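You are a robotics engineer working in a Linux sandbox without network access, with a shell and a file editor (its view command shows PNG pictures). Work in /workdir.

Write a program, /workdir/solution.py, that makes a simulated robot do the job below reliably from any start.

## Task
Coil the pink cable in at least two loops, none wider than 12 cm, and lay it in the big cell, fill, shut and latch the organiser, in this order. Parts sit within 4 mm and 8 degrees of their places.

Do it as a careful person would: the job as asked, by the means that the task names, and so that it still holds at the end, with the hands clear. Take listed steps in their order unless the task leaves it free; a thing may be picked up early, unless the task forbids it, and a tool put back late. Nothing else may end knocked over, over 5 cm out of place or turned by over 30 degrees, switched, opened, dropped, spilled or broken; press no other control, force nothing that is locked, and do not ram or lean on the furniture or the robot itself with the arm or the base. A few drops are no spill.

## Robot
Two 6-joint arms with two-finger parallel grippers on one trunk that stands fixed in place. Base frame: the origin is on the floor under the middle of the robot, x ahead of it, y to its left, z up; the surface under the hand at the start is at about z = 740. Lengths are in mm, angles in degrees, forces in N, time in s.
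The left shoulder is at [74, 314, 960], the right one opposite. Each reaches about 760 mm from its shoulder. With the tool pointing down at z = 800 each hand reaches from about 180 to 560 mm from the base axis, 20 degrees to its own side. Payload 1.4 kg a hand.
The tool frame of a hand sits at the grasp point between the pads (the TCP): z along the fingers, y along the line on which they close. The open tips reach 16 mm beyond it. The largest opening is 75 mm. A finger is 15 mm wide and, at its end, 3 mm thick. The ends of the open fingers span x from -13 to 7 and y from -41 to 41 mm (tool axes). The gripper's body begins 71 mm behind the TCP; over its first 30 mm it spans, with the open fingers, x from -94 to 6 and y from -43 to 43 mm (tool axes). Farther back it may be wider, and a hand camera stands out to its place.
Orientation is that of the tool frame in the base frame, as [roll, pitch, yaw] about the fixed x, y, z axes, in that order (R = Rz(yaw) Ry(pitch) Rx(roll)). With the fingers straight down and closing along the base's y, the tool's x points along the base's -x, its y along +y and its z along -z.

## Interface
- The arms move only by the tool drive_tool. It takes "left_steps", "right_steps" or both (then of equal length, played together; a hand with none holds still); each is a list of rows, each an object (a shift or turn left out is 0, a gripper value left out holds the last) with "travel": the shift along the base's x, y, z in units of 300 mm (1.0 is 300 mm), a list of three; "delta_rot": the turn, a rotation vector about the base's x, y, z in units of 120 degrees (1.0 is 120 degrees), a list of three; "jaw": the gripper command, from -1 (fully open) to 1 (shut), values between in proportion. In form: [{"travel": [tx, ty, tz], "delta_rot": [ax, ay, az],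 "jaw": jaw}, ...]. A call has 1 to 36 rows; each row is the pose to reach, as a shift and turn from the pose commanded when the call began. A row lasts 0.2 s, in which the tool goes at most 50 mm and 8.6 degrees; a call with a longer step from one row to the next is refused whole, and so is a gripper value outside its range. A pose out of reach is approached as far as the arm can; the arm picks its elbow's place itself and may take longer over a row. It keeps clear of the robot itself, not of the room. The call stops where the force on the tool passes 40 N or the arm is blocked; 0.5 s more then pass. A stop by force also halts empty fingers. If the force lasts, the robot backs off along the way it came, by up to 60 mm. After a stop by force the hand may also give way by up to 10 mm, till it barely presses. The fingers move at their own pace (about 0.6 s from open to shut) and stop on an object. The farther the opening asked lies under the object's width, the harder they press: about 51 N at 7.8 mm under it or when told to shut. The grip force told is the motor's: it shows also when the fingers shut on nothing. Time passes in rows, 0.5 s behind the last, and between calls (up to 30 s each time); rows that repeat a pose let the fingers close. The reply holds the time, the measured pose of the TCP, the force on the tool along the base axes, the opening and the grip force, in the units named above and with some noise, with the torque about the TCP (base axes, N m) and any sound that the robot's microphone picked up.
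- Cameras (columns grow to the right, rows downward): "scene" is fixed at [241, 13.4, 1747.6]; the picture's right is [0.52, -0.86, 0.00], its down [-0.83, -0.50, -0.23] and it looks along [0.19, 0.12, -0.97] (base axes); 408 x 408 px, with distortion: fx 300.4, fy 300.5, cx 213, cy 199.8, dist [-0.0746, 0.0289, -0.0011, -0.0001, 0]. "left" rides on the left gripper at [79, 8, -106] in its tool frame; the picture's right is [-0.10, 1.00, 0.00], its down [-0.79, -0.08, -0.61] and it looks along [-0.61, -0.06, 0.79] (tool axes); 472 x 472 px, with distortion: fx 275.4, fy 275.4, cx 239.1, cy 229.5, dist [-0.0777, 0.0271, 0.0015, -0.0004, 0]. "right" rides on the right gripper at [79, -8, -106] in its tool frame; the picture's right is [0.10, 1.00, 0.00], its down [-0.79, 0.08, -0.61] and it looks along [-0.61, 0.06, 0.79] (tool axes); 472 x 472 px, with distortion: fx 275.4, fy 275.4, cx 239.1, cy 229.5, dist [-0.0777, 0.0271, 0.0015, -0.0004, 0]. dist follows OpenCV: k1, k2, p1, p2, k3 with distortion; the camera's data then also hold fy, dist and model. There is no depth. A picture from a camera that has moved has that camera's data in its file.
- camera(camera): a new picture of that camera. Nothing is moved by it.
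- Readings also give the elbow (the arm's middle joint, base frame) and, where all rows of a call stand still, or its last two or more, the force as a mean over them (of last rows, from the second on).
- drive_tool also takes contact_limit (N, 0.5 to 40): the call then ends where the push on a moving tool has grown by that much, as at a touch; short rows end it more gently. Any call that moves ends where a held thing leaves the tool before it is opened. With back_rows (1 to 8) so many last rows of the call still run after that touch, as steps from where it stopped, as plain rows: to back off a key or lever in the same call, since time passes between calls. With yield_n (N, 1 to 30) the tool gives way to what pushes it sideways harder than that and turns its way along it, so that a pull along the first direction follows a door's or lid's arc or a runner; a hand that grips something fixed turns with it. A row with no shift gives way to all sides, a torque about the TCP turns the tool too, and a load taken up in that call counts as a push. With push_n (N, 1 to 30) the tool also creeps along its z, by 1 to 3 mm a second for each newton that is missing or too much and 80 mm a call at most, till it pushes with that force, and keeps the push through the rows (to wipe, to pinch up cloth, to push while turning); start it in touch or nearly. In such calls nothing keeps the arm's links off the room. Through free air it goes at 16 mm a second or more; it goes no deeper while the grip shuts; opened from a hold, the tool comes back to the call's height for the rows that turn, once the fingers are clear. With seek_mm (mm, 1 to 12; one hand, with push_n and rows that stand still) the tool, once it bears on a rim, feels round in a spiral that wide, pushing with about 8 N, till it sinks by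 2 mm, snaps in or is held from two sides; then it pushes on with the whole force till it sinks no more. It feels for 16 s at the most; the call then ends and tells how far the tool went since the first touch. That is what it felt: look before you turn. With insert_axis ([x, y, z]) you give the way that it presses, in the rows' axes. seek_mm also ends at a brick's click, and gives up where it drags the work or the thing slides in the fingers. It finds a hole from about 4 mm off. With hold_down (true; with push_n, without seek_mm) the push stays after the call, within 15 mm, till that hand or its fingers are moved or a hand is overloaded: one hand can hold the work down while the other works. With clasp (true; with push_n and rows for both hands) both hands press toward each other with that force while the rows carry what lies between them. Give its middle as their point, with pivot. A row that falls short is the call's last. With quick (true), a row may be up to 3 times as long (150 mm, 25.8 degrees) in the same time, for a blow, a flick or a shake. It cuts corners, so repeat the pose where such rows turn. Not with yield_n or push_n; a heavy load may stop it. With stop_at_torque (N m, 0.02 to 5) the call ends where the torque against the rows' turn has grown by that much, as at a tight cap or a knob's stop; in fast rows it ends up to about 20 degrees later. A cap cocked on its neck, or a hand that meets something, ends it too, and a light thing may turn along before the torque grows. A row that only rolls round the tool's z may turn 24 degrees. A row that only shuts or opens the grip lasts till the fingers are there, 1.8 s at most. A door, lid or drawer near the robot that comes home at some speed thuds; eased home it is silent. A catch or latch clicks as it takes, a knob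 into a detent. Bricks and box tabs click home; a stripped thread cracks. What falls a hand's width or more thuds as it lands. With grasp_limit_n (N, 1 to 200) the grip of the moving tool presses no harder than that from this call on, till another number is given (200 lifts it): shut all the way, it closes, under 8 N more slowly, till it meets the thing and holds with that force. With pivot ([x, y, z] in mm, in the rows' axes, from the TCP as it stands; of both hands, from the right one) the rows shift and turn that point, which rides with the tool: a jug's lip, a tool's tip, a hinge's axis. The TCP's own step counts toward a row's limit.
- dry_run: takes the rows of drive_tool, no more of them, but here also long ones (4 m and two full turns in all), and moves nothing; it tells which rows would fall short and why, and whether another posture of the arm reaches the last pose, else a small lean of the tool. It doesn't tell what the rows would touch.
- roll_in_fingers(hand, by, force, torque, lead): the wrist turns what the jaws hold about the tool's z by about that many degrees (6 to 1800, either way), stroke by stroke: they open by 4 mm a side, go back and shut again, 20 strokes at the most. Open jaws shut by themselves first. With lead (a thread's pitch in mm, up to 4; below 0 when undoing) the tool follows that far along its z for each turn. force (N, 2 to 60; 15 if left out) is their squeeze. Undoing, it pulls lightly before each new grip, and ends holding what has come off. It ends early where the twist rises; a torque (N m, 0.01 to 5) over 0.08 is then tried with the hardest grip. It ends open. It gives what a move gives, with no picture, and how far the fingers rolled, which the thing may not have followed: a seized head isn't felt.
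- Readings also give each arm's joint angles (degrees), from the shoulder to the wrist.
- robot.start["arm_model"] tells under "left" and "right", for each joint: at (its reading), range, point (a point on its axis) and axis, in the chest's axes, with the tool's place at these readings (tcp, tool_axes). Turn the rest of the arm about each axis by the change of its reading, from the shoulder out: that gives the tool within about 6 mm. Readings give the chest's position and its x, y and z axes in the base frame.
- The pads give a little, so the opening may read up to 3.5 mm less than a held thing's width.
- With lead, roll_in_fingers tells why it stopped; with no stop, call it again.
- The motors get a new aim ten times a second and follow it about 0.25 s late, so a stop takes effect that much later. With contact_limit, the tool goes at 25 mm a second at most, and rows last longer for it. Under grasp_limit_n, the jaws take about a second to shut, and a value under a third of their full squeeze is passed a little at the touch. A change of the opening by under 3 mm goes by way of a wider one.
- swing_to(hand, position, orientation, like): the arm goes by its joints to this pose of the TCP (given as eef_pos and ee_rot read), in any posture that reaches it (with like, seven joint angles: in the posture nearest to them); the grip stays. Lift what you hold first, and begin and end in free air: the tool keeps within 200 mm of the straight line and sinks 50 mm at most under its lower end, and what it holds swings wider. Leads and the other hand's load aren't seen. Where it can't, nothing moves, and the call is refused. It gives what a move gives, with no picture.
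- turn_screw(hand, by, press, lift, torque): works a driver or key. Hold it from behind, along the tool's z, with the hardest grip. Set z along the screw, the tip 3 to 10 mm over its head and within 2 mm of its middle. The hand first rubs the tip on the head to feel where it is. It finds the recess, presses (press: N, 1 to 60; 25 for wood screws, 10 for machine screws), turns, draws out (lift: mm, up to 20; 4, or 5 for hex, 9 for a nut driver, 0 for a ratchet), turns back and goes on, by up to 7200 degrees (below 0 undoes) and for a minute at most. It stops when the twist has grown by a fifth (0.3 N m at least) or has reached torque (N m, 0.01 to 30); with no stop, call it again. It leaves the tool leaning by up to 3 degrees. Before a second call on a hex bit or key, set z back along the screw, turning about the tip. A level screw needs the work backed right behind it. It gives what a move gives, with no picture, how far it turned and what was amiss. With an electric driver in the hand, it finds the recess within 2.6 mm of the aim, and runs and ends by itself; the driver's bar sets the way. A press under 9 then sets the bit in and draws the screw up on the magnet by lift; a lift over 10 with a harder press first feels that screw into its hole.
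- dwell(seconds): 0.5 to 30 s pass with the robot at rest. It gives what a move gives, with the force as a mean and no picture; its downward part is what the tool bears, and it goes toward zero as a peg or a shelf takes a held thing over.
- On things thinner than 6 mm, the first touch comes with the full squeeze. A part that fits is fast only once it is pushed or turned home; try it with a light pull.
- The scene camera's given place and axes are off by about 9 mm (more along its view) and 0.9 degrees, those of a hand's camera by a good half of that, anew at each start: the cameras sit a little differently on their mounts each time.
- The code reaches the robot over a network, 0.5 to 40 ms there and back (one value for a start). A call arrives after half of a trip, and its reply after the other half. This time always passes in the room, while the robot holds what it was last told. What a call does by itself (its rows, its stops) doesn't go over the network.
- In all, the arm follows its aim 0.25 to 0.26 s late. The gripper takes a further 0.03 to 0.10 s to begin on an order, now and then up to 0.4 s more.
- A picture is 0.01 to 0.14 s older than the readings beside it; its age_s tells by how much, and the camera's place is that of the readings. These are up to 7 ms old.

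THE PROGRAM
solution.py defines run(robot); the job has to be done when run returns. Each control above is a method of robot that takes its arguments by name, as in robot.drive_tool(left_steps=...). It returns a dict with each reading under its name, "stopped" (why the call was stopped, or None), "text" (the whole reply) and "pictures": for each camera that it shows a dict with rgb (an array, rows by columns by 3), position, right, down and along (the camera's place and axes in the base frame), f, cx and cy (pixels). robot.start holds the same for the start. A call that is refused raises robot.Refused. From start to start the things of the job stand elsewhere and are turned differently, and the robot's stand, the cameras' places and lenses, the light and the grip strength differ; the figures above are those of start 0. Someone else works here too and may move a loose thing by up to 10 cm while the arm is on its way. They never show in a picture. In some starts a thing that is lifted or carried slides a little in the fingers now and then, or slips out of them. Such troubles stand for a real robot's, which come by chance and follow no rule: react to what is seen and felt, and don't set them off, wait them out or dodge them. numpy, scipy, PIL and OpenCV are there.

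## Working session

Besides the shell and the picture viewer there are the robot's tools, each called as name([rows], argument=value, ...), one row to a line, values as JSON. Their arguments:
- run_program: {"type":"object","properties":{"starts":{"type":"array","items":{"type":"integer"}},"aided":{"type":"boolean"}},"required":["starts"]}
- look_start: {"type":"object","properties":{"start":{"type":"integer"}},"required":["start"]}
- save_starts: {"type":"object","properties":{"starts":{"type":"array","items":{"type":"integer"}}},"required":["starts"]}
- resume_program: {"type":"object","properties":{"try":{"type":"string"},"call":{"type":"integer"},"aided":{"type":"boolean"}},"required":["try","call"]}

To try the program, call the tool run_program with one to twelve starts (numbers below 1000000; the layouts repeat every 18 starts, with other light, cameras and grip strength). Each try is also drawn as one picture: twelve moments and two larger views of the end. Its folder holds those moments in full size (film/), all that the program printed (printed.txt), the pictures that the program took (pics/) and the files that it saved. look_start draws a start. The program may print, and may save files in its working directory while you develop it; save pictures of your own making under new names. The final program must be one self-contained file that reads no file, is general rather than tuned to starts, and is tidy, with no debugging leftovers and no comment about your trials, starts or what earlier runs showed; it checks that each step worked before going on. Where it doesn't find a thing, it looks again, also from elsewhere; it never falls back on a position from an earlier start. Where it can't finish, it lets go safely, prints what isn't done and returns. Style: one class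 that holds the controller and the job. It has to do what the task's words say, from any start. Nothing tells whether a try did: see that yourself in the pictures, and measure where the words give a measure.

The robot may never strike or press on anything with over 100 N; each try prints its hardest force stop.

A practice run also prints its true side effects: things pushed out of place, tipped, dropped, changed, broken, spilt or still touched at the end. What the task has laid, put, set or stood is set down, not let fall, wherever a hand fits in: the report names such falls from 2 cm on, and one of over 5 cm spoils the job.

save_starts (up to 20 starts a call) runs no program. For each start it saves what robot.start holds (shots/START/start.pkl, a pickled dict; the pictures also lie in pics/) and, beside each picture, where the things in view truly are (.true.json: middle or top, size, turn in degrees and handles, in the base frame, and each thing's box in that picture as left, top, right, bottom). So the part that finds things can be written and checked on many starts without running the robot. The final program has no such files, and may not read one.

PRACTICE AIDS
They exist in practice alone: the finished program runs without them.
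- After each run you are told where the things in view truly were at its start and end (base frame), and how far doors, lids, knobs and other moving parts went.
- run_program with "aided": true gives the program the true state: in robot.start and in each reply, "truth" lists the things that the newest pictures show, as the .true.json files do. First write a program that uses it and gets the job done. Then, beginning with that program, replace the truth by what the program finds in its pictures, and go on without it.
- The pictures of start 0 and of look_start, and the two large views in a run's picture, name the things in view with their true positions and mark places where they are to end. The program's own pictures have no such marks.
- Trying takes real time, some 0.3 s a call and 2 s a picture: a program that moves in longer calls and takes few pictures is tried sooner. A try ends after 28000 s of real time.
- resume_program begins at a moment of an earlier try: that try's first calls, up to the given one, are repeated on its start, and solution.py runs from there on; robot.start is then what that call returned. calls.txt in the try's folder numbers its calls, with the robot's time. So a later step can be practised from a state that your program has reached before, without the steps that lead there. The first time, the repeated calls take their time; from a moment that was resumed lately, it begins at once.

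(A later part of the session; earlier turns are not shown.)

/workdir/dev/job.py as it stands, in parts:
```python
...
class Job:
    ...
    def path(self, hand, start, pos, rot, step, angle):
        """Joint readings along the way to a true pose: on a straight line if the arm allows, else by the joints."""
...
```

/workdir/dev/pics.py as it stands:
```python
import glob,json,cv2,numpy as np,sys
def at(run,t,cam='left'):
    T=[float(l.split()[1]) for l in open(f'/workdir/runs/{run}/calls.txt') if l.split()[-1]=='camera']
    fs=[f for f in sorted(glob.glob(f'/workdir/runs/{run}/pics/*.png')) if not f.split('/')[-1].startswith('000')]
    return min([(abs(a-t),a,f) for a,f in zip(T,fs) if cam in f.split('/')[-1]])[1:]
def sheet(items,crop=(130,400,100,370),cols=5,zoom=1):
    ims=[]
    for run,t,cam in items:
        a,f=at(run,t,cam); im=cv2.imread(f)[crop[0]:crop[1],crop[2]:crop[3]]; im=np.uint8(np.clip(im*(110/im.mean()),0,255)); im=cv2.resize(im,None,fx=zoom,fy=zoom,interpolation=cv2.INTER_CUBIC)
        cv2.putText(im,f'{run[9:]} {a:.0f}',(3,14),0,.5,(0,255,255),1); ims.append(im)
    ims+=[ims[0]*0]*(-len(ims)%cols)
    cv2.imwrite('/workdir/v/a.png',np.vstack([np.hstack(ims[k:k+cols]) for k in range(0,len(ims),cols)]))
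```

View /workdir/v/a.png

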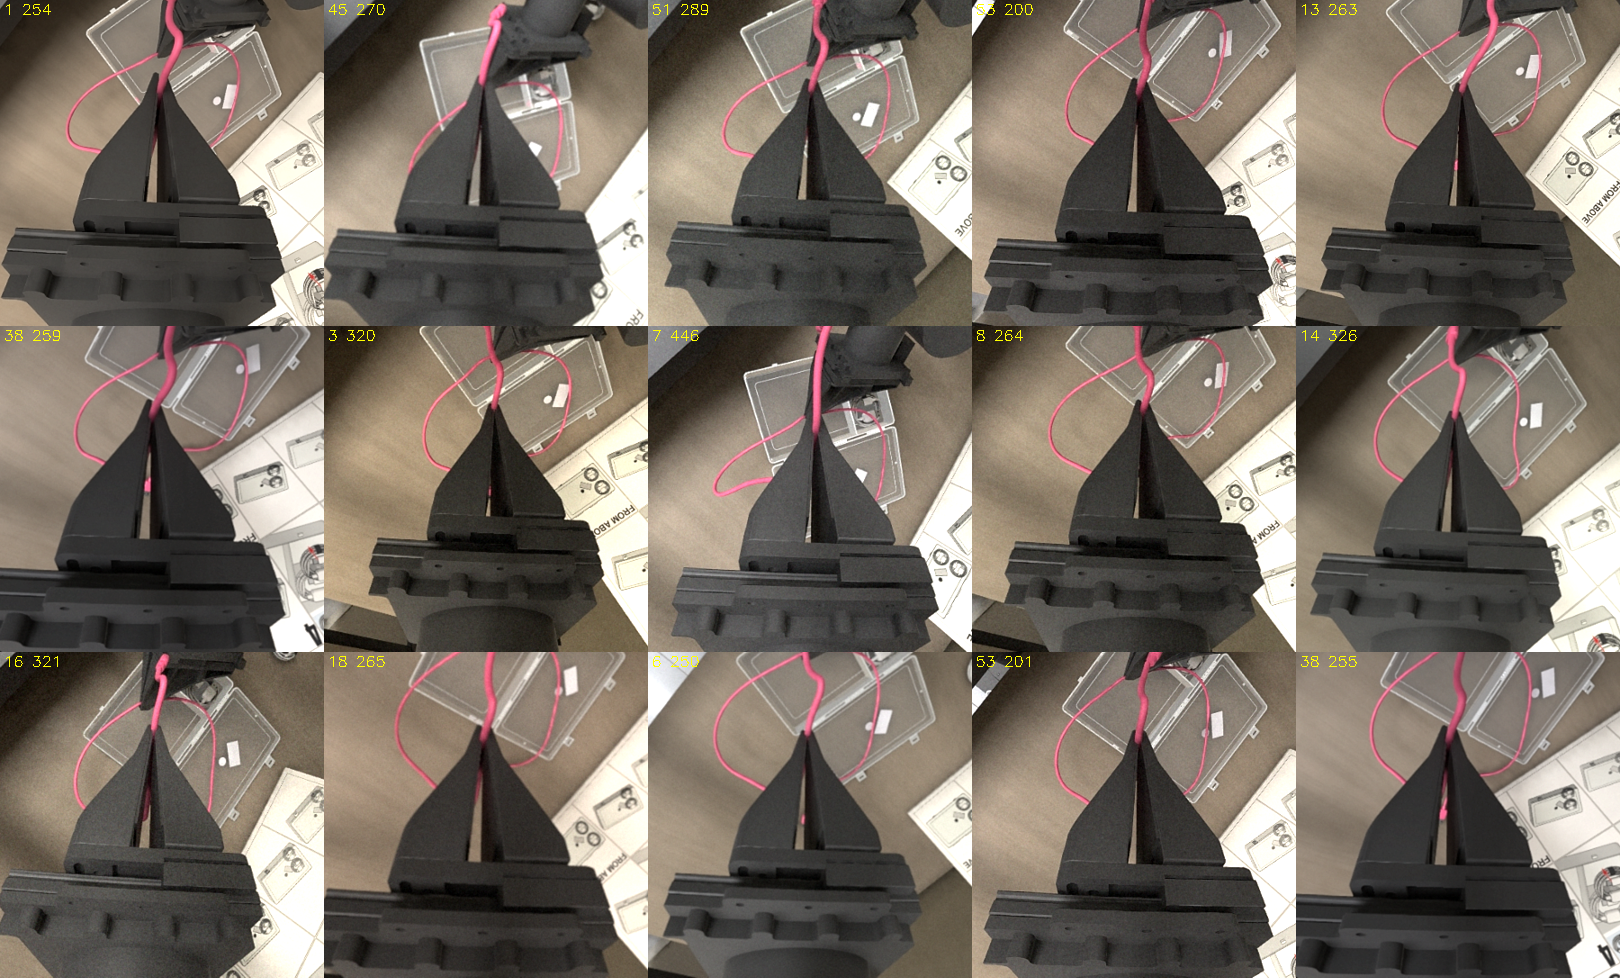

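```bash
cd /workdir && python - <<'Q'
import sys; sys.path.insert(0,'/workdir/dev')
from pics import *
items=[]
for run,k in [('069_start%d'%n,0) for n in (1,45,53,13,3,8)]+[('069_start%d'%n,1) for n in (1,45,53,51,3,8)]:
    t=[float(l.split()[0]) for l in open(f'runs/{run}/log.txt') if 'holds right' in l][k]; items.append((run,t,'right'))
sheet(items,crop=(0,300,140,340),cols=6,zoom=1.4)
Q
cat dev/rod.py | head -90; wc -l dev/opt5.py dev/opt6.py; nproc
```

```text
import numpy as np, mujoco, cv2
from scipy.spatial.transform import Rotation as Rot
from scipy.interpolate import splprep, splev
def resample(P,n):
    P=np.asarray(P,float); s=np.r_[0,np.cumsum(np.linalg.norm(np.diff(P,axis=0),axis=1))]
    t=np.linspace(0,s[-1],n); return np.c_[[np.interp(t,s,P[:,k]) for k in range(P.shape[1])]].T
def smooth(P,n=400):
    t,u=splprep(np.asarray(P,float).T,s=0); return np.array(splev(np.linspace(0,1,n),t)).T
def quat(R): return Rot.from_matrix(R).as_quat()[[3,0,1,2]]
class Rod:
    """shape: 2D polyline (mm) from the wide plug's back to the small plug's back. z=0 is the table."""
    def __init__(s,shape,l0=0.038,l1=0.028,settle=0.3,Lgb=80,gj=0.7,mu=0.6,mub=0.4,ky=1/45,mw=0.2,ms=0.08,n=44,L=885,box=None,dt=0.002,keep=1.0):
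        P=resample(shape,n+1); e=np.diff(P,axis=0); a=np.unwrap(np.arctan2(e[:,1],e[:,0]))
        a=np.r_[a[0],a,a[-1]]; l=L/n/1000; rho=0.02; EI=rho*9.81*(Lgb/1000)**3; s.EI=EI
        s.n=n; s.l=l; s.ky=ky*1000*l
        lens=np.r_[l0,np.full(n,l),l1]; s.lens=lens; mid=(n+2)//2; s.mid=mid
        k=EI/l; dmp=k*0.02; arm=max(k*dt*dt*1.0,2e-8)
        def geom(i,sg):
            c=sg*lens[i]/2
            if i==0: return f'<geom type="box" pos="{c} 0 0" size="{l0/2} {0.0075 if l0>.03 else .002} {0.004 if l0>.03 else .002}" mass="{mw*rho}"/>'
            if i==n+1: return f'<geom type="box" pos="{c} 0 0" size="{l1/2} {0.0075 if l1>.03 else .0055} {0.004 if l1>.03 else .003}" mass="{ms*rho}"/>'
            return f'<geom type="capsule" fromto="0 0 0 {sg*lens[i]} 0 0" size="0.0019" mass="{rho*l}"/>'
        def J(i): return ''.join(f'<joint name="{ax}{i}" axis="{v}" stiffness="{k*g}" damping="{dmp*g}" armature="{arm}"/>' for ax,v,g in (('z','0 0 1',1),('y','0 1 0',1),('x','1 0 0',gj)))
        fw=''.join(f'<body name="b{i}" pos="{lens[i-1]} 0 0">{J(i)}{geom(i,1)}' for i in range(mid+1,n+2))+'</body>'*(n+1-mid)
        bw=''.join(f'<body name="b{i}" pos="{0 if i==mid-1 else -lens[i+1]} 0 0">{J(i)}{geom(i,-1)}' for i in range(mid-1,-1,-1))+'</body>'*mid
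        B=''
        if box is not None:
            w=lambda x,y,sx,sy,z=.0135,sz=.0135: f'<geom type="box" pos="{x} {y} {z}" size="{sx} {sy} {sz}" friction="{mub}" priority="2" contype="1" conaffinity="0"/>'
            B=f'<body pos="{box[0]/1000} {box[1]/1000} 0" euler="0 0 {box[2]}">'+w(0,.0335,.064,.1015,-.003,.005)+w(.063,.0335,.001,.1015)+w(-.063,.0335,.001,.1015)+w(0,-.067,.064,.001)+w(0,.067,.064,.001)+w(0,.134,.064,.001)+w(0,.1,.001,.033)+w(.031,.1,.028,.028,.012,.01)+\
              f'<geom type="box" pos="0.131 .0335 .0165" euler="0 8.4 0" size=".065 .1015 .002" friction="{mub}" priority="2" contype="1" conaffinity="0"/></body>'
        H=''.join(f'<body name="h{h}" mocap="true" pos="0 0 2"/>'+''.join(f'<body name="f{h}{j}" mocap="true" pos="0 {j} 3"><geom type="mesh" mesh="fin" friction="0.8" priority="3" contype="1" conaffinity="0"/><geom type="box" size="0.05 0.036 0.05" pos="0.044 0 0.137" friction="0.8" priority="3" contype="1" conaffinity="0"/></body>' for j in (0,1)) for h in (0,1))
        E=''.join(f'<weld name="w{h}_{i}" body1="h{h}" body2="b{i}" active="false" solref="0.004 1" solimp="0.999 0.9999 0.001" torquescale="0.5"/>' for h in (0,1) for i in range(n+2))
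        xml=f'''<mujoco><option timestep="{dt}" integrator="implicitfast" cone="elliptic" impratio="10" tolerance="1e-6" iterations="20" jacobian="sparse"/>
<asset><mesh name="fin" scale=".001 .001 .001" vertex="-7 -1.5 0 -7 1.5 0 8 -1.5 0 8 1.5 0 -7 -2 87 -7 2 87 70 -2 87 70 2 87"/></asset><default><geom friction="{mu}" solref="0.005 1" solimp="0.97 0.995 0.001"/></default>
<worldbody><geom type="plane" size="2 2 .1" priority="1" contype="1" conaffinity="0"/>{B}{H}<body name="b{mid}"><freejoint/>{geom(mid,1)}{fw}{bw}</body></worldbody><equality>{E}</equality></mujoco>'''
        s.m=m=mujoco.MjModel.from_xml_string(xml); s.d=d=mujoco.MjData(m); s.box=box
        s.bid=np.array([m.body(f'b{i}').id for i in range(n+2)])
        ids=[i for i in range(n+2) if i!=mid]
        s.qz=np.array([m.joint(f'z{i}').qposadr[0] for i in ids]); s.qy=s.qz+1; s.qx=s.qz+2
        ang=np.array([a[i]-a[i-1] if i>mid else a[i]-a[i+1] for i in ids])
        d.qpos[s.qz]=ang; m.qpos_spring[s.qz]=ang*keep
        d.qpos[:3]=[*(P[mid-1]/1000),0.004]; d.qpos[3:7]=[np.cos(a[mid]/2),0,0,np.sin(a[mid]/2)]
        s.hand=[None,None]; s.log=[]; s.hp=[None,None]
        s.run(settle)
    def pts(s):
        X=s.d.xpos[s.bid]; A=s.d.xmat[s.bid].reshape(-1,3,3)[:,:,0]; m=s.mid
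        return 1000*np.vstack([X[:m]-A[:m]*s.lens[:m,None],X[m:],X[-1]+A[-1]*s.lens[-1]])
    def seg(s,i):
        P=s.pts(); return (P[i]+P[i+1])/2, s.d.xmat[s.bid[i]].reshape(3,3).copy()
    def plastic(s):
        q,r=s.d.qpos,s.m.qpos_spring; dz,dy=q[s.qz]-r[s.qz],q[s.qy]-r[s.qy]; n=np.hypot(dz,dy)+1e-9
        f=np.maximum(0,1-s.ky/n); r[s.qz]+=f*dz; r[s.qy]+=f*dy
    def run(s,T,fn=None):
        n=max(1,int(round(T/s.m.opt.timestep)))
        for k in range(n):
            if fn: fn((k+1)/n)
            mujoco.mj_step(s.m,s.d)
            if k%10==0: s.plastic()
    def setp(s,h,p,R):
        s.hp[h]=(np.array(p,float),R); s.d.mocap_pos[3*h]=np.array(p)/1000; s.d.mocap_quat[3*h]=quat(R)
    def grab(s,h,segs,p=None,R=None):
        segs=np.atleast_1d(segs); c,Rs=s.seg(segs[0])
        if p is None: p=c
        if R is None: R=Rot.from_euler('z',np.arctan2(Rs[1,0],Rs[0,0])).as_matrix()
        s.setp(h,p,R)
        for i in segs:
            e=s.m.equality(f'w{h}_{i}').id; b=s.bid[i]; Rb=s.d.xmat[b].reshape(3,3); c=s.seg(i)[0]/1000
            s.m.eq_data[e,:3]=Rb.T@(c-s.d.xpos[b]); s.m.eq_data[e,3:6]=R.T@(c-np.array(p)/1000); s.m.eq_data[e,6:10]=quat(R.T@Rb); s.d.eq_active[e]=1
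    def release(s,h):
        s.d.eq_active[h*(s.n+2):(h+1)*(s.n+2)]=0; s.hp[h]=None
    def move(s,T,*tg):
        """tg: (h, p, rotvec degrees)"""
        st=[(h,s.hp[h][0],np.array(p,float),s.hp[h][1],np.radians(rv)) for h,p,rv in tg]
        def fn(u):
            for h,p0,p1,R0,rv in st: s.setp(h,p0+(p1-p0)*u,Rot.from_rotvec(rv*u).as_matrix()@R0)
        s.run(T,fn)
    def snap(s,t=''): s.log.append((t,s.pts(),[None if h is None else h[0].copy() for h in s.hp]))
def draw(log,box=None,c=(0,0),span=400,size=260,cols=6):
    ims=[]
    for t,P,H in log:
        k=size/span; im=np.full((size+size//2,size,3),245,np.uint8)
        tp=lambda p:(int((size/2-(p[1]-c[1])*k)*16),int((size/2-(p[0]-c[0])*k)*16)); sd=lambda p:(tp(p)[0],int((size*1.5-4-p[2]*k)*16))
        if box is not None:
            R=Rot.from_euler('z',box[2],degrees=True).as_matrix()[:2,:2]
            Q=np.array([[62,66],[62,-66],[-62,-66],[-62,66]])@R.T+box[:2]
            cv2.polylines(im,[np.int32([tp(q) for q in Q])],True,(90,90,90),1,cv2.LINE_AA,4)
            cv2.rectangle(im,sd([0,box[1]+66,27]),sd([0,box[1]-66,0]),(90,90,90),1,cv2.LINE_AA,4)
        for i in np.argsort(P[1:,2]+P[:-1,2]):
            z=(P[i,2]+P[i+1,2])/2; col=(140,60,230) if z<12 else (0,150,230) if z<27 else (200,120,0)
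            w=4 if i==0 else 3 if i==len(P)-2 else 1
   72 dev/opt5.py
   75 dev/opt6.py
  147 total
2
```

View /workdir/v/a.png

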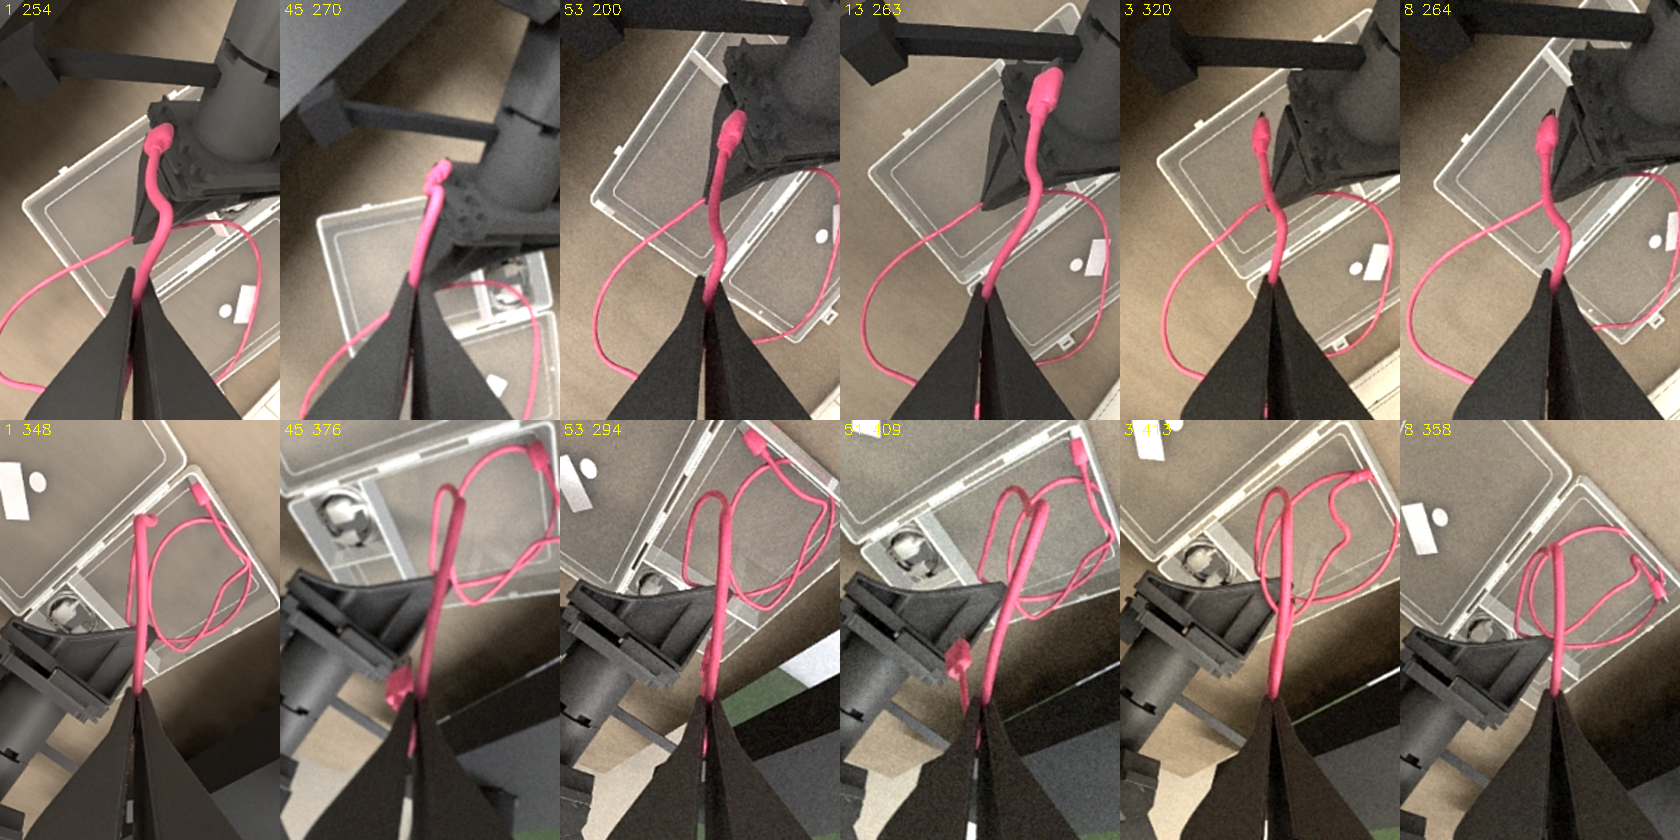

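```bash
cd /workdir && f(){ echo "== $1"; awk -v a=$2 -v b=$3 '$1>=a && $1<=b' runs/069_start$1/log.txt | grep -v -e relocate -e 'sweep \[\]' -e '^ ' -e Trace | sed 's/\(\.[0-9]\)[0-9]*/\1/g; s/, /,/g; s/  */ /g; s/array//g' | cut -c1-105 | head -$4; }; f 13 280 345 14; f 38 279 400 22; f 3 425 470 9; f 8 370 400 8; f 0 100 400 30
```

```text
== 13
285.7 laid None 225
289.1 own 1 [-34. -98.] 11.0 1.5 4.9
289.1 REDO
289.1 holds left 16.0 137 1.5 51.0
292.9 own 1 [ -45. -135.] 11.2 0.8 4.9
294.1 grip [305.5 -46.9 744. ] -85 (94.7,12,94.7)
302.2 straighten (94.7,12,-85.2)
317.0 own 1 [ 29. -284.] 12.4 1.1 4.4
318.2 own 1 [ 27. -285.] 12.4 0.6 4.4
318.2 no tail grip 80.0 [ 41.9 -364.1] 30 0.2
319.4 own 1 [ 28. -286.] 12.4 0.6 4.4
320.9 grip [ 372.5 -200.6 744. ] 32 (31.7,0,31.7)
327.8 straighten (31.7,0,31.7)
334.1 own 1 [ 14. -279.] 12.4 1.0 4.4
== 38
280.0 laid None 355
282.8 own 1 [ 17. -97.] 12.4 2.0 4.4
282.8 REDO
282.8 holds left 10.0 52 1.5 59.2
286.5 own 1 [ 17. -98.] 12.4 0.6 4.4
287.9 grip [392.3 -94. 744. ] -65 (115.1,24,115.1)
296.8 straighten (115.1,24,-64.8)
318.7 no tail
332.1 straighten None
337.9 strand right [ 513.7 -155.1] 111 0.6 [ 515.6 -154.4 743. ]
350.5 pull clear [ 515.6 -154.4 743. ]
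364.4 no tail
378.7 no tail
392.5 straighten None
398.8 strand right [ 506.1 -207. ] -54 0.5 [ 507.7 -205.8 743. ]
== 3
427.9 own -1 [-28. -30.] 14.6 2.0 2.3
427.9 laid -10.0 0
444.9 spill right [-12.5 -10.8 -6.4] [-16. -15.]
449.9 strand right [221.3 53.5] 73 0.3 [220.3 53.6 775.5]
449.9 tuck [220.3 53.6 775.5] 73 7 (73.2,-12,73.2)
457.4 swing 2.2 0
465.7 spill right [-6.2 -5. -0.9] [-45. -9.]
== 8
374.8 laid None 63
392.0 spill right [-33. -32.9 -22.8] [-9. -9.]
395.7 strand right [391.1 -72.7] -114 0.6 [391.9 -73.4 760.5]
395.7 tuck [391.9 -73.4 760.5] -114 7 None
398.1 spill right [-33.1 -32.9 -22.9] [ -9. -13.]
== 0
115.7 cable [ 520. -106.] -63 20 0 0
118.1 left grip (0,([-2.3,-7.1]),([ 51., 51.,-12.]))
121.8 strand left [387.6 93. ] 51 0.7 [385.3 94.9 770.5]
129.1 holds left 10.0 51 1.4 50.9
133.6 strand right [ 517.5 -122.1] 63 0.4 [ 510. -114.2 758. ]
155.9 own -1 [ 132. -196.] 18.7 1.1 5.8
157.2 grip [521.4 -97.4 744. ] -70 (-70.4,0,-70.4)
169.9 STATE {'lengths': {-1: 400.0,1: 455.0}}
175.8 own 1 [ 13. -203.] 9.0 3.5 5.2
177.6 no tail
185.8 own 1 [ -13. -170.] 6.2 2.7 6.8
187.4 no tail
195.7 own 1 [ -15. -167.] 6.2 2.0 6.8
197.7 grip [374.9 -67.1 744. ] 130 (129.5,0,129.5)
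209.1 straighten None
215.4 strand right [376.4 -66.2] -49 0.6 [374.1 -68.1 745.5]
228.8 pull clear [374.1 -68.1 745.5]
242.4 no tail
255.1 no tail
263.8 own 1 [ -19. -160.] 6.2 3.3 6.8
265.8 grip [371.3 -60.4 744. ] 110 (109.9,0,109.9)
276.7 straighten None
283.4 strand right [369.7 -61. ] -65 0.6 [367.9 -61.8 745.5]
295.4 short: 46 []
298.9 short: 48 []
298.9 pull clear [367.9 -61.8 745.5]
308.8 own 1 [ -13. -172.] 6.2 3.0 6.8
310.5 no tail
318.9 own 1 [ -15. -168.] 5.3 2.4 7.2
320.5 no tail
```

```bash
cd /workdir && wc -l dev/job.py && sed -n 1,420p dev/job.py
```

```text
1682 dev/job.py
"""Coil the pink cable, pack the cable organiser, shut it and latch it."""
from itertools import product

import cv2
import numpy as np
from scipy import ndimage as ndi
from scipy.spatial.transform import Rotation

HANDS = ('left', 'right')
SIDE = {'left': 1, 'right': -1}
OTHER = {'left': 'right', 'right': 'left'}
JOINTS = [0, 1, 3, 4, 5, 6]         # the joints that move, among the seven readings
TABLE = 740.0
RIM = 767.0                         # top of the organiser's walls
TIP = 16.0                          # the fingertips reach this far beyond the TCP
CAMERA = np.array([79.0, 0.0, -106.0])
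HINGE = 66.0                        # behind the middle of the big cell
LID_OPEN = 188.4
PAD = np.array([0.0, 0.0, 13.0])    # where the fingertips pinch, in the tool frame
CABLE = 885.0
ELBOW_BENT = 34.0                   # the least bend of the elbow that keeps the arm from being stretched
MAP_CENTRE, MAP_HALF = np.array([400.0, -180.0]), np.array([280, 460])
OUTLINE = np.array([[90, 7, -126], [90, -7, -126], [-88, 46, -72], [-88, -46, -72], [-3, 51, -56], [-3, -51, -56],
                    [0, 22, 5], [0, -22, 5], [-57, 27, -173], [-57, -27, -173], [-100, 0, -165]], float)
BALLS = np.array([[-3, 0, 8, 12], [-12, 0, -15, 20], [-25, 0, -42, 30], [-15, 22, -86, 25], [-15, -22, -86, 25],
                  [-70, 22, -86, 25], [-70, -22, -86, 25], [-44, 0, -135, 42], [-44, 0, -190, 45], [-95, 0, -165, 35],
                  [-44, 0, -250, 45], [85, 0, -118, 28], [40, 0, -115, 20]], float)
FINGER = np.array([[7, 39, 16], [7, 55, -40], [7, 60, -60], [-60, 38, -60], [-9, 38, 14]], float)
LEANS = np.array([lean for lean in product(range(-48, 49, 8), repeat=2) if np.hypot(*lean) < 52])
MIDDLE = 400.0
WHITE_PLUG = np.array([-3.5, 11.3, 752.0])      # where the white cable is gripped, from its middle
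HOLES = np.array([14.5, 11.5, 758.0])           # between the two holes in that plug's shell
LATCHES = {'left': 89.0, 'right': -23.0}        # how far left of the big cell each hand's latch sits
SMALL_CELL = np.array([100.5, -31.5, 0.0])      # the empty one, as (left, back) from the big cell
PITCH = -12                         # how the left hand leans as it takes the middle of the cable
PLUG_WIDTH = {1: 11.0, -1: 16.5}    # of the half that is laid round to the left, and of the other
HOLD = 80.0                         # how far behind the plug the cable is held to be laid
LOBES = {1: dict(kinks=((40, 138), (125, 112)), drop=-77, aside=-15,
                 anchor=(55, 25, 45), yaw=8, pull=-85, total=510, hold=((52, 30), (41, 18)),
                 path=[(-18, -41, 224, 209), (71, -49, 177, 98), (33, -26, 96, 65), (-37, -21, 96, 17), (-1, -23, 32, 3), (-15, -25, 10, 10)]),
         -1: dict(kinks=((40, 138), (125, 122)), drop=-85, aside=32,
                  anchor=(8, 35, 45), yaw=24, pull=-70, total=458, hold=((54, 30), (45, 20)),
                  path=[(-16, -70, 228, 195), (45, -58, 179, 112), (33, -33, 94, 68), (-25, -10, 105, 12), (-15, -17, 38, 10), (-22, -20, 10, 15)])}


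def turn(axis, degrees):
    """Rotation matrix about 'x', 'y', 'z' or a unit vector."""
    axis = np.eye(3)['xyz'.index(axis)] if isinstance(axis, str) else np.asarray(axis, float)
    x, y, z = axis
    cross = np.array([[0, -z, y], [z, 0, -x], [-y, x, 0]])
    angle = np.radians(degrees)
    return np.eye(3) + np.sin(angle) * cross + (1 - np.cos(angle)) * cross @ cross


def spin(vector):
    """Rotation matrix of a rotation vector in degrees."""
    return Rotation.from_rotvec(vector, degrees=True).as_matrix()


def twist(matrix):
    """Rotation vector, in degrees, of a rotation matrix."""
    return Rotation.from_matrix(matrix).as_rotvec(degrees=True)


def facing(yaw, lean=0.0, roll=0.0):
    """Tool axes with the fingers down, the camera behind them as seen along yaw, and the tips leaning ahead."""
    return turn('z', yaw) @ turn('y', -lean) @ turn('x', roll) @ np.diag([-1.0, 1.0, -1.0])


def heading(degrees):
    return np.array([np.cos(np.radians(degrees)), np.sin(np.radians(degrees))])


def bearing(vector):
    return np.degrees(np.arctan2(vector[1], vector[0]))


def wrap(degrees):
    return (degrees + 180.0) % 360.0 - 180.0


def lid_point(along, depth, angle=LID_OPEN):
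    """(back, height) of a point of the lid, `along` from the hinge and `depth` outside its rim."""
    c, s = heading(angle)
    return HINGE - along * c + depth * s, RIM + along * s + depth * c


def frame(right, left, near, far):
    """The four sides of a rectangle that runs from right to left, and between two (back, height) points."""
    near, far = np.array(near, float), np.array(far, float)
    trim = 4 * (far - near) / np.linalg.norm(far - near)
    return [((right + 4, *near), (left - 4, *near)), ((right + 4, *far), (left - 4, *far)),
            ((right, *(near + trim)), (right, *(far - trim))), ((left, *(near + trim)), (left, *(far - trim)))]


def lid_lines(angle):
    """Bright lines of the lid: its rim, and the ridge on its top."""
    return np.array(frame(-67, 133.2, lid_point(2.2, 0.9, angle), lid_point(127.4, 0.9, angle))
                    + frame(-54.9, 121.6, lid_point(12.5, 7, angle), lid_point(116.5, 7, angle)))


def organiser_lines():
    """Bright lines of the open organiser as (left, back, height) from the middle of the big cell."""
    lines = frame(-67, 133.5, (-63, RIM), (63, RIM))
    lines += [((66.9, -61, 766.2), (66.9, 61, 766.2)), ((69, 0, 766.2), (131.5, 0, 766.2))]
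    lines += frame(-54.9, 121.6, (-50.6, 741.2), (50.6, 741.2))
    return np.vstack([lines, lid_lines(LID_OPEN)])


def bundle_pattern():
    """Points on and round the strapped white cable, as (left, back, height) from its middle, and how bright each is."""
    left, back = np.mgrid[-32:33, -32:33].reshape(2, -1) * 1.0
    radius = np.hypot(left, back)
    shade, height = np.select([radius < 17, radius < 26.5], [0.15, 0.65], 0.3), np.where(radius < 28, 750.0, 747.0)
    for right_end, left_end, front, rear, top, bright in ((-4, 4, -26, -17, 752, 0.0), (-13, 7, 2, 18, 758.5, 1.0),
                                                          (8, 19, 4, 15, 758, 0.25), (-22, -13, 8, 11, 757, 0.9),
                                                          (-7, 8, -18, -8, 758, 1.0), (-13, -8, -17, -9, 757, 0.25),
                                                          (8, 18, -15, -12, 757, 0.9)):
        inside = (left >= right_end) & (left <= left_end) & (back >= front) & (back <= rear)
        shade[inside], height[inside] = bright, top
    return np.c_[left - 1, back + 1, height][radius < 32], shade[radius < 32]


BUNDLE, BUNDLE_SHADE = bundle_pattern()
LINES = organiser_lines()
RIM_LINES, BODY_LINES = 6, 10       # how many of the lines belong to the rim, and to the body


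class Job:
    """The controller of the two arms and the job that they do."""

    class Failed(Exception):
        """A step could not be finished."""

    def __init__(self, robot):
        self.robot = robot
        self.reply = robot.start
        chest = np.array(robot.start['chest position'], float)
        self.arm = {}
        for hand in HANDS:
            model = robot.start['arm_model'][hand]
            axes = np.array(model['axis'], float)[JOINTS]
            self.arm[hand] = dict(
                at=np.array(model['at'], float)[JOINTS], range=np.array(model['range'], float)[JOINTS],
                points=np.array(model['point'], float)[JOINTS] + chest,
                axes=axes / np.linalg.norm(axes, axis=1)[:, None], tcp=np.array(model['tcp'], float) + chest,
                tool=Rotation.from_matrix(np.array(model['tool_axes'], float).T).as_matrix())
        self.error = {hand: np.zeros(12) for hand in HANDS}     # joint offsets; camera shift and turn on its mount
        self.command, self.target, self.aims = {}, {}, {}       # where each hand was sent: as read, truly, as joints
        for hand in HANDS:
            self.resume(hand)
        self.level = {hand: 0.0 for hand in HANDS}              # how much higher than reckoned the tips touch
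        self.clicks = 0                                         # how many moves were heard to make a click
        self.lift = 0.0                                         # how much higher than it is the organiser last looked
        self.kinks = {1: [], -1: []}                            # where each half of the pink cable has been bent
        self.ends = {}                                          # where the plug of each half is thought to be
        self.box = None                                         # x, y of the big cell and the heading of its back

    # ---------------------------------------------------------------- kinematics

    def chain(self, hand, angles):
        """Tool pose at these joint angles, with a point on each joint's axis and that axis."""
        arm = self.arm[hand]
        rot, shift, points, axes = np.eye(3), np.zeros(3), [], []
        for point, axis, change in zip(arm['points'], arm['axes'], angles - arm['at']):
            points.append(rot @ point + shift)
            axes.append(rot @ axis)
            step = turn(axis, change)
            shift = rot @ (point - step @ point) + shift
            rot = rot @ step
        return rot @ arm['tcp'] + shift, rot @ arm['tool'], np.array(points), np.array(axes)

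    def solve(self, hand, pos, rot, margin=2.0, seed=None, loose=False):
        """Joint readings that truly put the tool at this pose, or None; if loose, as near to the pose as they get."""
        arm, offset, lever = self.arm[hand], self.error[hand][:6], 60 if loose else 150
        low, high = np.maximum(arm['range'][:, 0] + margin, [-180, -180, ELBOW_BENT, -180, 0, -180]), arm['range'][:, 1] - margin
        if seed is None:
            base = bearing(pos[:2] - arm['points'][0, :2]) * arm['axes'][0, 2]
            wrist = wrap(bearing(-rot[:2, 0]) - base * arm['axes'][0, 2]) * np.sign(arm['axes'][5, 2])
            seed = [base, 25, 95, 55, 90, wrist]
        angles = np.clip(seed, low, high)
        for _ in range(30):
            p, r, points, axes = self.chain(hand, angles + offset)
            miss = np.r_[pos - p, np.radians(twist(rot @ r.T)) * lever]
            size = np.linalg.norm(miss)
            if size < 0.1:
                return angles
            jac = np.vstack([np.cross(axes, p - points).T, axes.T * lever])
            pull = jac.T @ miss
            jac[:, (angles <= low) & (pull < 0) | (angles >= high) & (pull > 0)] = 0
            step = np.linalg.solve(jac.T @ jac + (400 if loose else 25) * np.eye(6), jac.T @ miss * min(1, 100 / size))
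            angles = np.clip(angles + np.degrees(step), low, high)
        return angles if loose else None

    def reachable(self, hand, pos, rot, margin=4.0):
        """Whether the arm reaches this pose with the hand clear of the robot's platform and of the other hand."""
        if self.platform_gap(pos, rot) < -8 or self.hand_gap(pos, rot, *self.pose(OTHER[hand])) < 10:
            return False
        angles = self.solve(hand, np.asarray(pos, float), rot, margin)
        if angles is None:
            return False
        read = self.chain(hand, angles)[:2]
        return self.platform_gap(*read) > 4 and self.hand_gap(*read, *self.reading(OTHER[hand])) > 18

    @staticmethod
    def platform_gap(pos, rot):
        points = pos + OUTLINE @ rot.T
        return np.hypot(np.maximum(points[:, 0] - 143, 0), np.maximum(np.abs(points[:, 2] - 827) - 25, 0)).min() - 34

    @staticmethod
    def hand_gap(pos, rot, other_pos, other_rot):
        ours, theirs = pos + BALLS[:, :3] @ rot.T, other_pos + BALLS[:, :3] @ other_rot.T
        return (np.linalg.norm(ours[:, None] - theirs, axis=2) - BALLS[:, 3:] - BALLS[:, 3]).min()

    def angles(self, hand):
        return np.array(self.reply[hand + '_joint angles'], float)[JOINTS]

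    def reading(self, hand):
        return (np.array(self.reply[hand + '_eef_pos'], float),
                Rotation.from_euler('xyz', self.reply[hand + '_ee_rot'], degrees=True).as_matrix())

    def corrected(self, hand, angles, pos, rot):
        """Where something on the hand truly is that is read at this pose."""
        p0, r0, _, _ = self.chain(hand, angles)
        p1, r1, _, _ = self.chain(hand, angles + self.error[hand][:6])
        fix = r1 @ r0.T
        return p1 + fix @ (pos - p0), fix @ rot

    def pose(self, hand):
        return self.corrected(hand, self.angles(hand), *self.reading(hand))

    def opening(self, hand):
        return self.reply[hand + '_grip_width']

    # ---------------------------------------------------------------- motion

    def swivel(self, hand, angles):
        """How far the first and the last joint together turn a hand about the vertical."""
        signs = np.sign(self.arm[hand]['axes'][:, 2])
        return angles[0] * signs[0] + angles[5] * signs[5]

    def path(self, hand, start, pos, rot, step, angle):
        """Joint readings along the way to a true pose: on a straight line if the arm allows, else by the joints."""
        end = self.solve(hand, pos, rot, 1.5)
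        if end is None:
            end = self.solve(hand, pos, rot, 1.5, start, loose=True)
        (p0, r0, _, _), (p1, r1, _, _) = (self.chain(hand, angles + self.error[hand][:6]) for angles in (start, end))
        total = r1 @ r0.T
        yaw = bearing([total[0, 0] + total[1, 1], total[1, 0] - total[0, 1]])
        wanted = self.swivel(hand, end) - self.swivel(hand, start)
        yaw = wanted + wrap(yaw - wanted)       # the way round that the wrist's range allows
        tilt = twist(turn('z', -yaw) @ total)
        swing = np.hypot(abs(yaw) + abs(tilt[2]), np.linalg.norm(tilt[:2]))
        shares = np.linspace(0, 1, int(max(np.linalg.norm(p1 - p0) / step, swing / angle)) + 2)[1:]
        plain = start + shares[:, None] * (end - start)
        straight = [self.solve(hand, p0 + (p1 - p0) * share, turn('z', yaw * share) @ spin(tilt * share) @ r0, 1.0, seed)
                    for share, seed in zip(shares, plain)]
        return list(plain) if any(angles is None for angles in straight) else straight

    def drive(self, hand, *goals, step=45.0, angle=8.0, jaw=None, hold=0, **options):
        """Take a hand through true poses (position, axes), then hold for some rows; False if it stops or falls short."""
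        way, poses = [self.aims[hand]], [self.command[hand]]
        for pos, rot in goals:
            way += self.path(hand, way[-1], np.array(pos, float), rot, step, angle)
        for angles in way[1:]:
            (p0, r0), (p1, r1, _, _) = poses[-1], self.chain(hand, angles)
            p1[0] += max(0.0, 4 - self.platform_gap(p1, r1))
            swing = twist(r1 @ r0.T)
            count = int(max(np.linalg.norm(p1 - p0) / 49.5, np.linalg.norm(swing) / 8.5)) + 1
            poses += [(p0 + (p1 - p0) * share, spin(swing * share) @ r0) for share in np.arange(1, count + 1) / count]
        self.aims[hand], self.target[hand] = way[-1], self.chain(hand, way[-1] + self.error[hand][:6])[:2]
        poses = poses[1:] + poses[-1:] * hold
        grip = {} if jaw is None else {'jaw': float(np.clip(1 - jaw / 37.5, -1, 1))}
        for part in np.array_split(np.arange(len(poses)), (len(poses) + 21) // 22):
            p0, r0 = self.command[hand]
            rows = [dict(travel=list((poses[k][0] - p0) / 300), delta_rot=list(twist(poses[k][1] @ r0.T) / 120), **grip)
                    for k in part]
            self.reply = self.robot.drive_tool(**{hand + '_steps': rows}, **options)
            self.command[hand] = poses[part[-1]]
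            self.clicks += 'click' in self.reply['text']
            self.heard()
            behind = np.linalg.norm(self.reading(hand)[0] - self.command[hand][0])
            if self.reply['stopped'] or 'out of reach' in self.reply['text'] or behind > 45:
                self.note('short:', round(behind), [l[l.find('row'):] for l in self.reply['text'].split('\n') if 'row' in l])
                self.resume(hand)
                return False
        return True

    def resume(self, hand):
        """Take the place where a hand stands as the one that it was sent to."""
        self.command[hand], self.target[hand], self.aims[hand] = self.reading(hand), self.pose(hand), self.angles(hand)

    def move(self, hand, pos=None, rot=None, **options):
        pos = self.target[hand][0] if pos is None else pos
        rot = self.target[hand][1] if rot is None else rot
        return self.drive(hand, (pos, rot), **options)

    def grip(self, hand, width, hold=0, **options):
        """Open to this width; 0 shuts the fingers with their full squeeze."""
        return self.move(hand, jaw=width, hold=hold, **options)

    def park(self, hand):
        """Take a hand up and out to its own side."""
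        pos, home = self.pose(hand)[0], np.array([280, 440 * SIDE[hand], 950])
        if pos[2] < 880:
            self.rise(hand, 890)
        if np.linalg.norm(self.target[hand][0] - home) > 1:
            self.move(hand, home, facing(10 * SIDE[hand]))

    def rise(self, hand, height):
        """Go straight up to this height."""
        return self.move(hand, np.r_[self.target[hand][0][:2], height])

    def tip(self, hand):
        pos, rot = self.pose(hand)
        return pos + rot @ PAD

    def resting(self, hand, point, rot, width, surface):
        """Place of the TCP with the pads round a point and the lowest corner of the fingers on a surface."""
        low = TIP * -rot[2, 2] + 6 * abs(rot[2, 0]) + width / 2 * abs(rot[2, 1])
        return np.r_[np.asarray(point)[:2] - (rot @ PAD)[:2], surface + low + self.level[hand]]

    def lower(self, hand, pos, firmly):
        """Go down to a place, or onto what is just above it; gives how far above it that is, and the joints' give."""
        self.move(hand, pos + [0, 0, 9], step=20)
        lag, above = np.clip(self.pose(hand)[0] - self.target[hand][0], -8, 8), np.inf
        for deeper in (4, 8, 12, 16, 20)[:5 if firmly else 3]:
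            self.move(hand, pos - lag - [0, 0, deeper], step=5, hold=1)
            before, above = above, self.pose(hand)[0][2] - pos[2]
            if before - above < 1.6 if firmly else above + deeper > 2.0:
                break
        return above, lag

    def pinch(self, hand, point, rot, width, surface=TABLE, firmly=True, gently=False):
        """Set the open fingertips lightly on the surface round a point and shut them; gives the opening."""
        pos = self.resting(hand, point, rot, width, surface)
        self.move(hand, pos + [0, 0, 45], rot, jaw=width)
        above, lag = self.lower(hand, pos, firmly)
        self.level[hand] += np.clip(above, -4, 1) * firmly
        if gently:
            self.move(hand, pos - lag + [0, 0, min(above, 1) - 2], jaw=0, hold=5, grasp_limit_n=5)
        shut = 0 if gently or rot[2, 2] < -0.94 else 1.3        # leaning tips would crush a cable into their corner
        self.move(hand, pos - lag + [0, 0, min(above, 1) - 2 - firmly], jaw=shut, hold=3, grasp_limit_n=200)
        return self.opening(hand)

    # ---------------------------------------------------------------- pictures

    def picture(self, hand):
        """A picture of a hand's camera with the joint readings that go with it."""
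        self.reply = {**self.reply, **self.robot.camera(camera=hand)}
        shot = self.reply['pictures'][hand]
        rgb = np.asarray(shot['rgb'], np.float32)
        view = dict(hand=hand, rgb=rgb, angles=self.angles(hand), tool=self.reading(hand),
                    focal=np.array([shot['f'], shot['fy']]), middle=np.array([shot['cx'], shot['cy']]),
                    dist=np.array(shot['dist'], float), pos=np.array(shot['position'], float),
                    rot=np.array([shot['right'], shot['down'], shot['along']], float).T,
                    pink=3 * (rgb @ np.float32([1, -1.5, 0.5])) / (rgb.sum(2) + 30),
                    bright=np.log(cv2.GaussianBlur(0.6 * rgb[..., 2] + 0.4 * rgb[..., 1], (0, 0), 0.7) + 25))
        pos, rot = self.pose(hand)
        for side in (-1, 1) if self.opening(hand) > 70 else ():
            cv2.fillConvexPoly(view['pink'], np.int32(self.project(view, pos + FINGER * [1, side, 1] @ rot.T)), np.nan)
        return view

    def camera(self, view):
        """True place and axes of the camera that took a view."""
        hand, error = view['hand'], self.error[view['hand']]
        pos, rot = self.corrected(hand, view['angles'], view['pos'], view['rot'])
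        tool = self.chain(hand, view['angles'] + error[:6])[1]
        return pos + tool @ error[6:9], spin(tool @ error[9:]) @ rot

    def project(self, view, points, camera=None):
        """Pixels of points in the base frame; those out of sight land outside the picture."""
        pos, rot = camera or self.camera(view)
        local = (np.asarray(points, float) - pos) @ rot
        x, y = (local[..., k] / np.maximum(local[..., 2], 1e-3) for k in (0, 1))
        r2 = np.minimum(x * x + y * y, 3.0)
        k1, k2, p1, p2, k3 = view['dist']
        radial = 1 + r2 * (k1 + r2 * (k2 + r2 * k3))
        bent = np.stack([x * radial + 2 * p1 * x * y + p2 * (r2 + 2 * x * x),
                         y * radial + 2 * p2 * x * y + p1 * (r2 + 2 * y * y)], -1)
        return np.where((r2 < 3.0)[..., None], bent * view['focal'] + view['middle'], -99.0)

    def overhead(self, view, layer, centre, half, height, yaw=0.0, cell=1.0, fill=0.0):
        """A layer of a view on a level plane: rows run along yaw, columns to the left of it."""
        rows, cols = (np.arange(-(n // cell), n // cell + 1) * cell for n in np.broadcast_to(half, 2))
        flat = centre[:2] + rows[:, None, None] * heading(yaw) + cols[None, :, None] * heading(yaw + 90)
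        pixels = self.project(view, np.dstack([flat, height(flat) if callable(height) else np.full(flat.shape[:2], height)])).astype(np.float32)
        return cv2.remap(layer, pixels[..., 0], pixels[..., 1], cv2.INTER_LINEAR, borderValue=fill)

    def aim(self, hand, point, yaw=0.0, lean=0.0, roll=0.0, height=920.0, tilt=np.eye(3)):
        """A reachable pose, leaning more if need be, whose camera has the point in the clear part of its picture."""
        for extra in (0, 10, 20, 30, 40):
            rot = tilt @ facing(yaw, lean + extra, roll)
            eye, ray = rot @ CAMERA, rot @ np.array([-0.28, 0.0, 0.96])
            pos = np.r_[point[:2] - eye[:2] + ray[:2] * (height + eye[2] - TABLE) / ray[2], height]
            if (pos + rot @ [-130, 0, -130])[0] < 570 and self.reachable(hand, pos, rot):
                return pos, rot
        return None

    def look(self, hand, point, **how):
        """A picture of a place on the table, or None if the hand cannot take it that way."""
        goal = self.aim(hand, np.asarray(point, float), **how)
        if goal is None or not self.move(hand, *goal, jaw=75, hold=1):
            return None
        return self.picture(hand)

    def radial(self, hand, point):
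        """Heading from the arm's first axis to a point."""
        return bearing(np.asarray(point)[:2] - self.arm[hand]['points'][0, :2])

    # ---------------------------------------------------------------- the organiser and the calibration

    def placed(self, points, box=None):
        """Base-frame place of (left, back, height) points of the organiser."""
        box = self.box if box is None else box
        points = np.asarray(points, float)
        flat = box[:2] + points[..., :1] * heading(box[2] + 90) + points[..., 1:2] * heading(box[2])
        return np.concatenate([flat, points[..., 2:] + sum(box[3:])], -1)

    def spot_box(self, view, centre=(330, 20), radius=190, yaws=np.arange(-50, 51, 2.0), lifts=(0,)):
```

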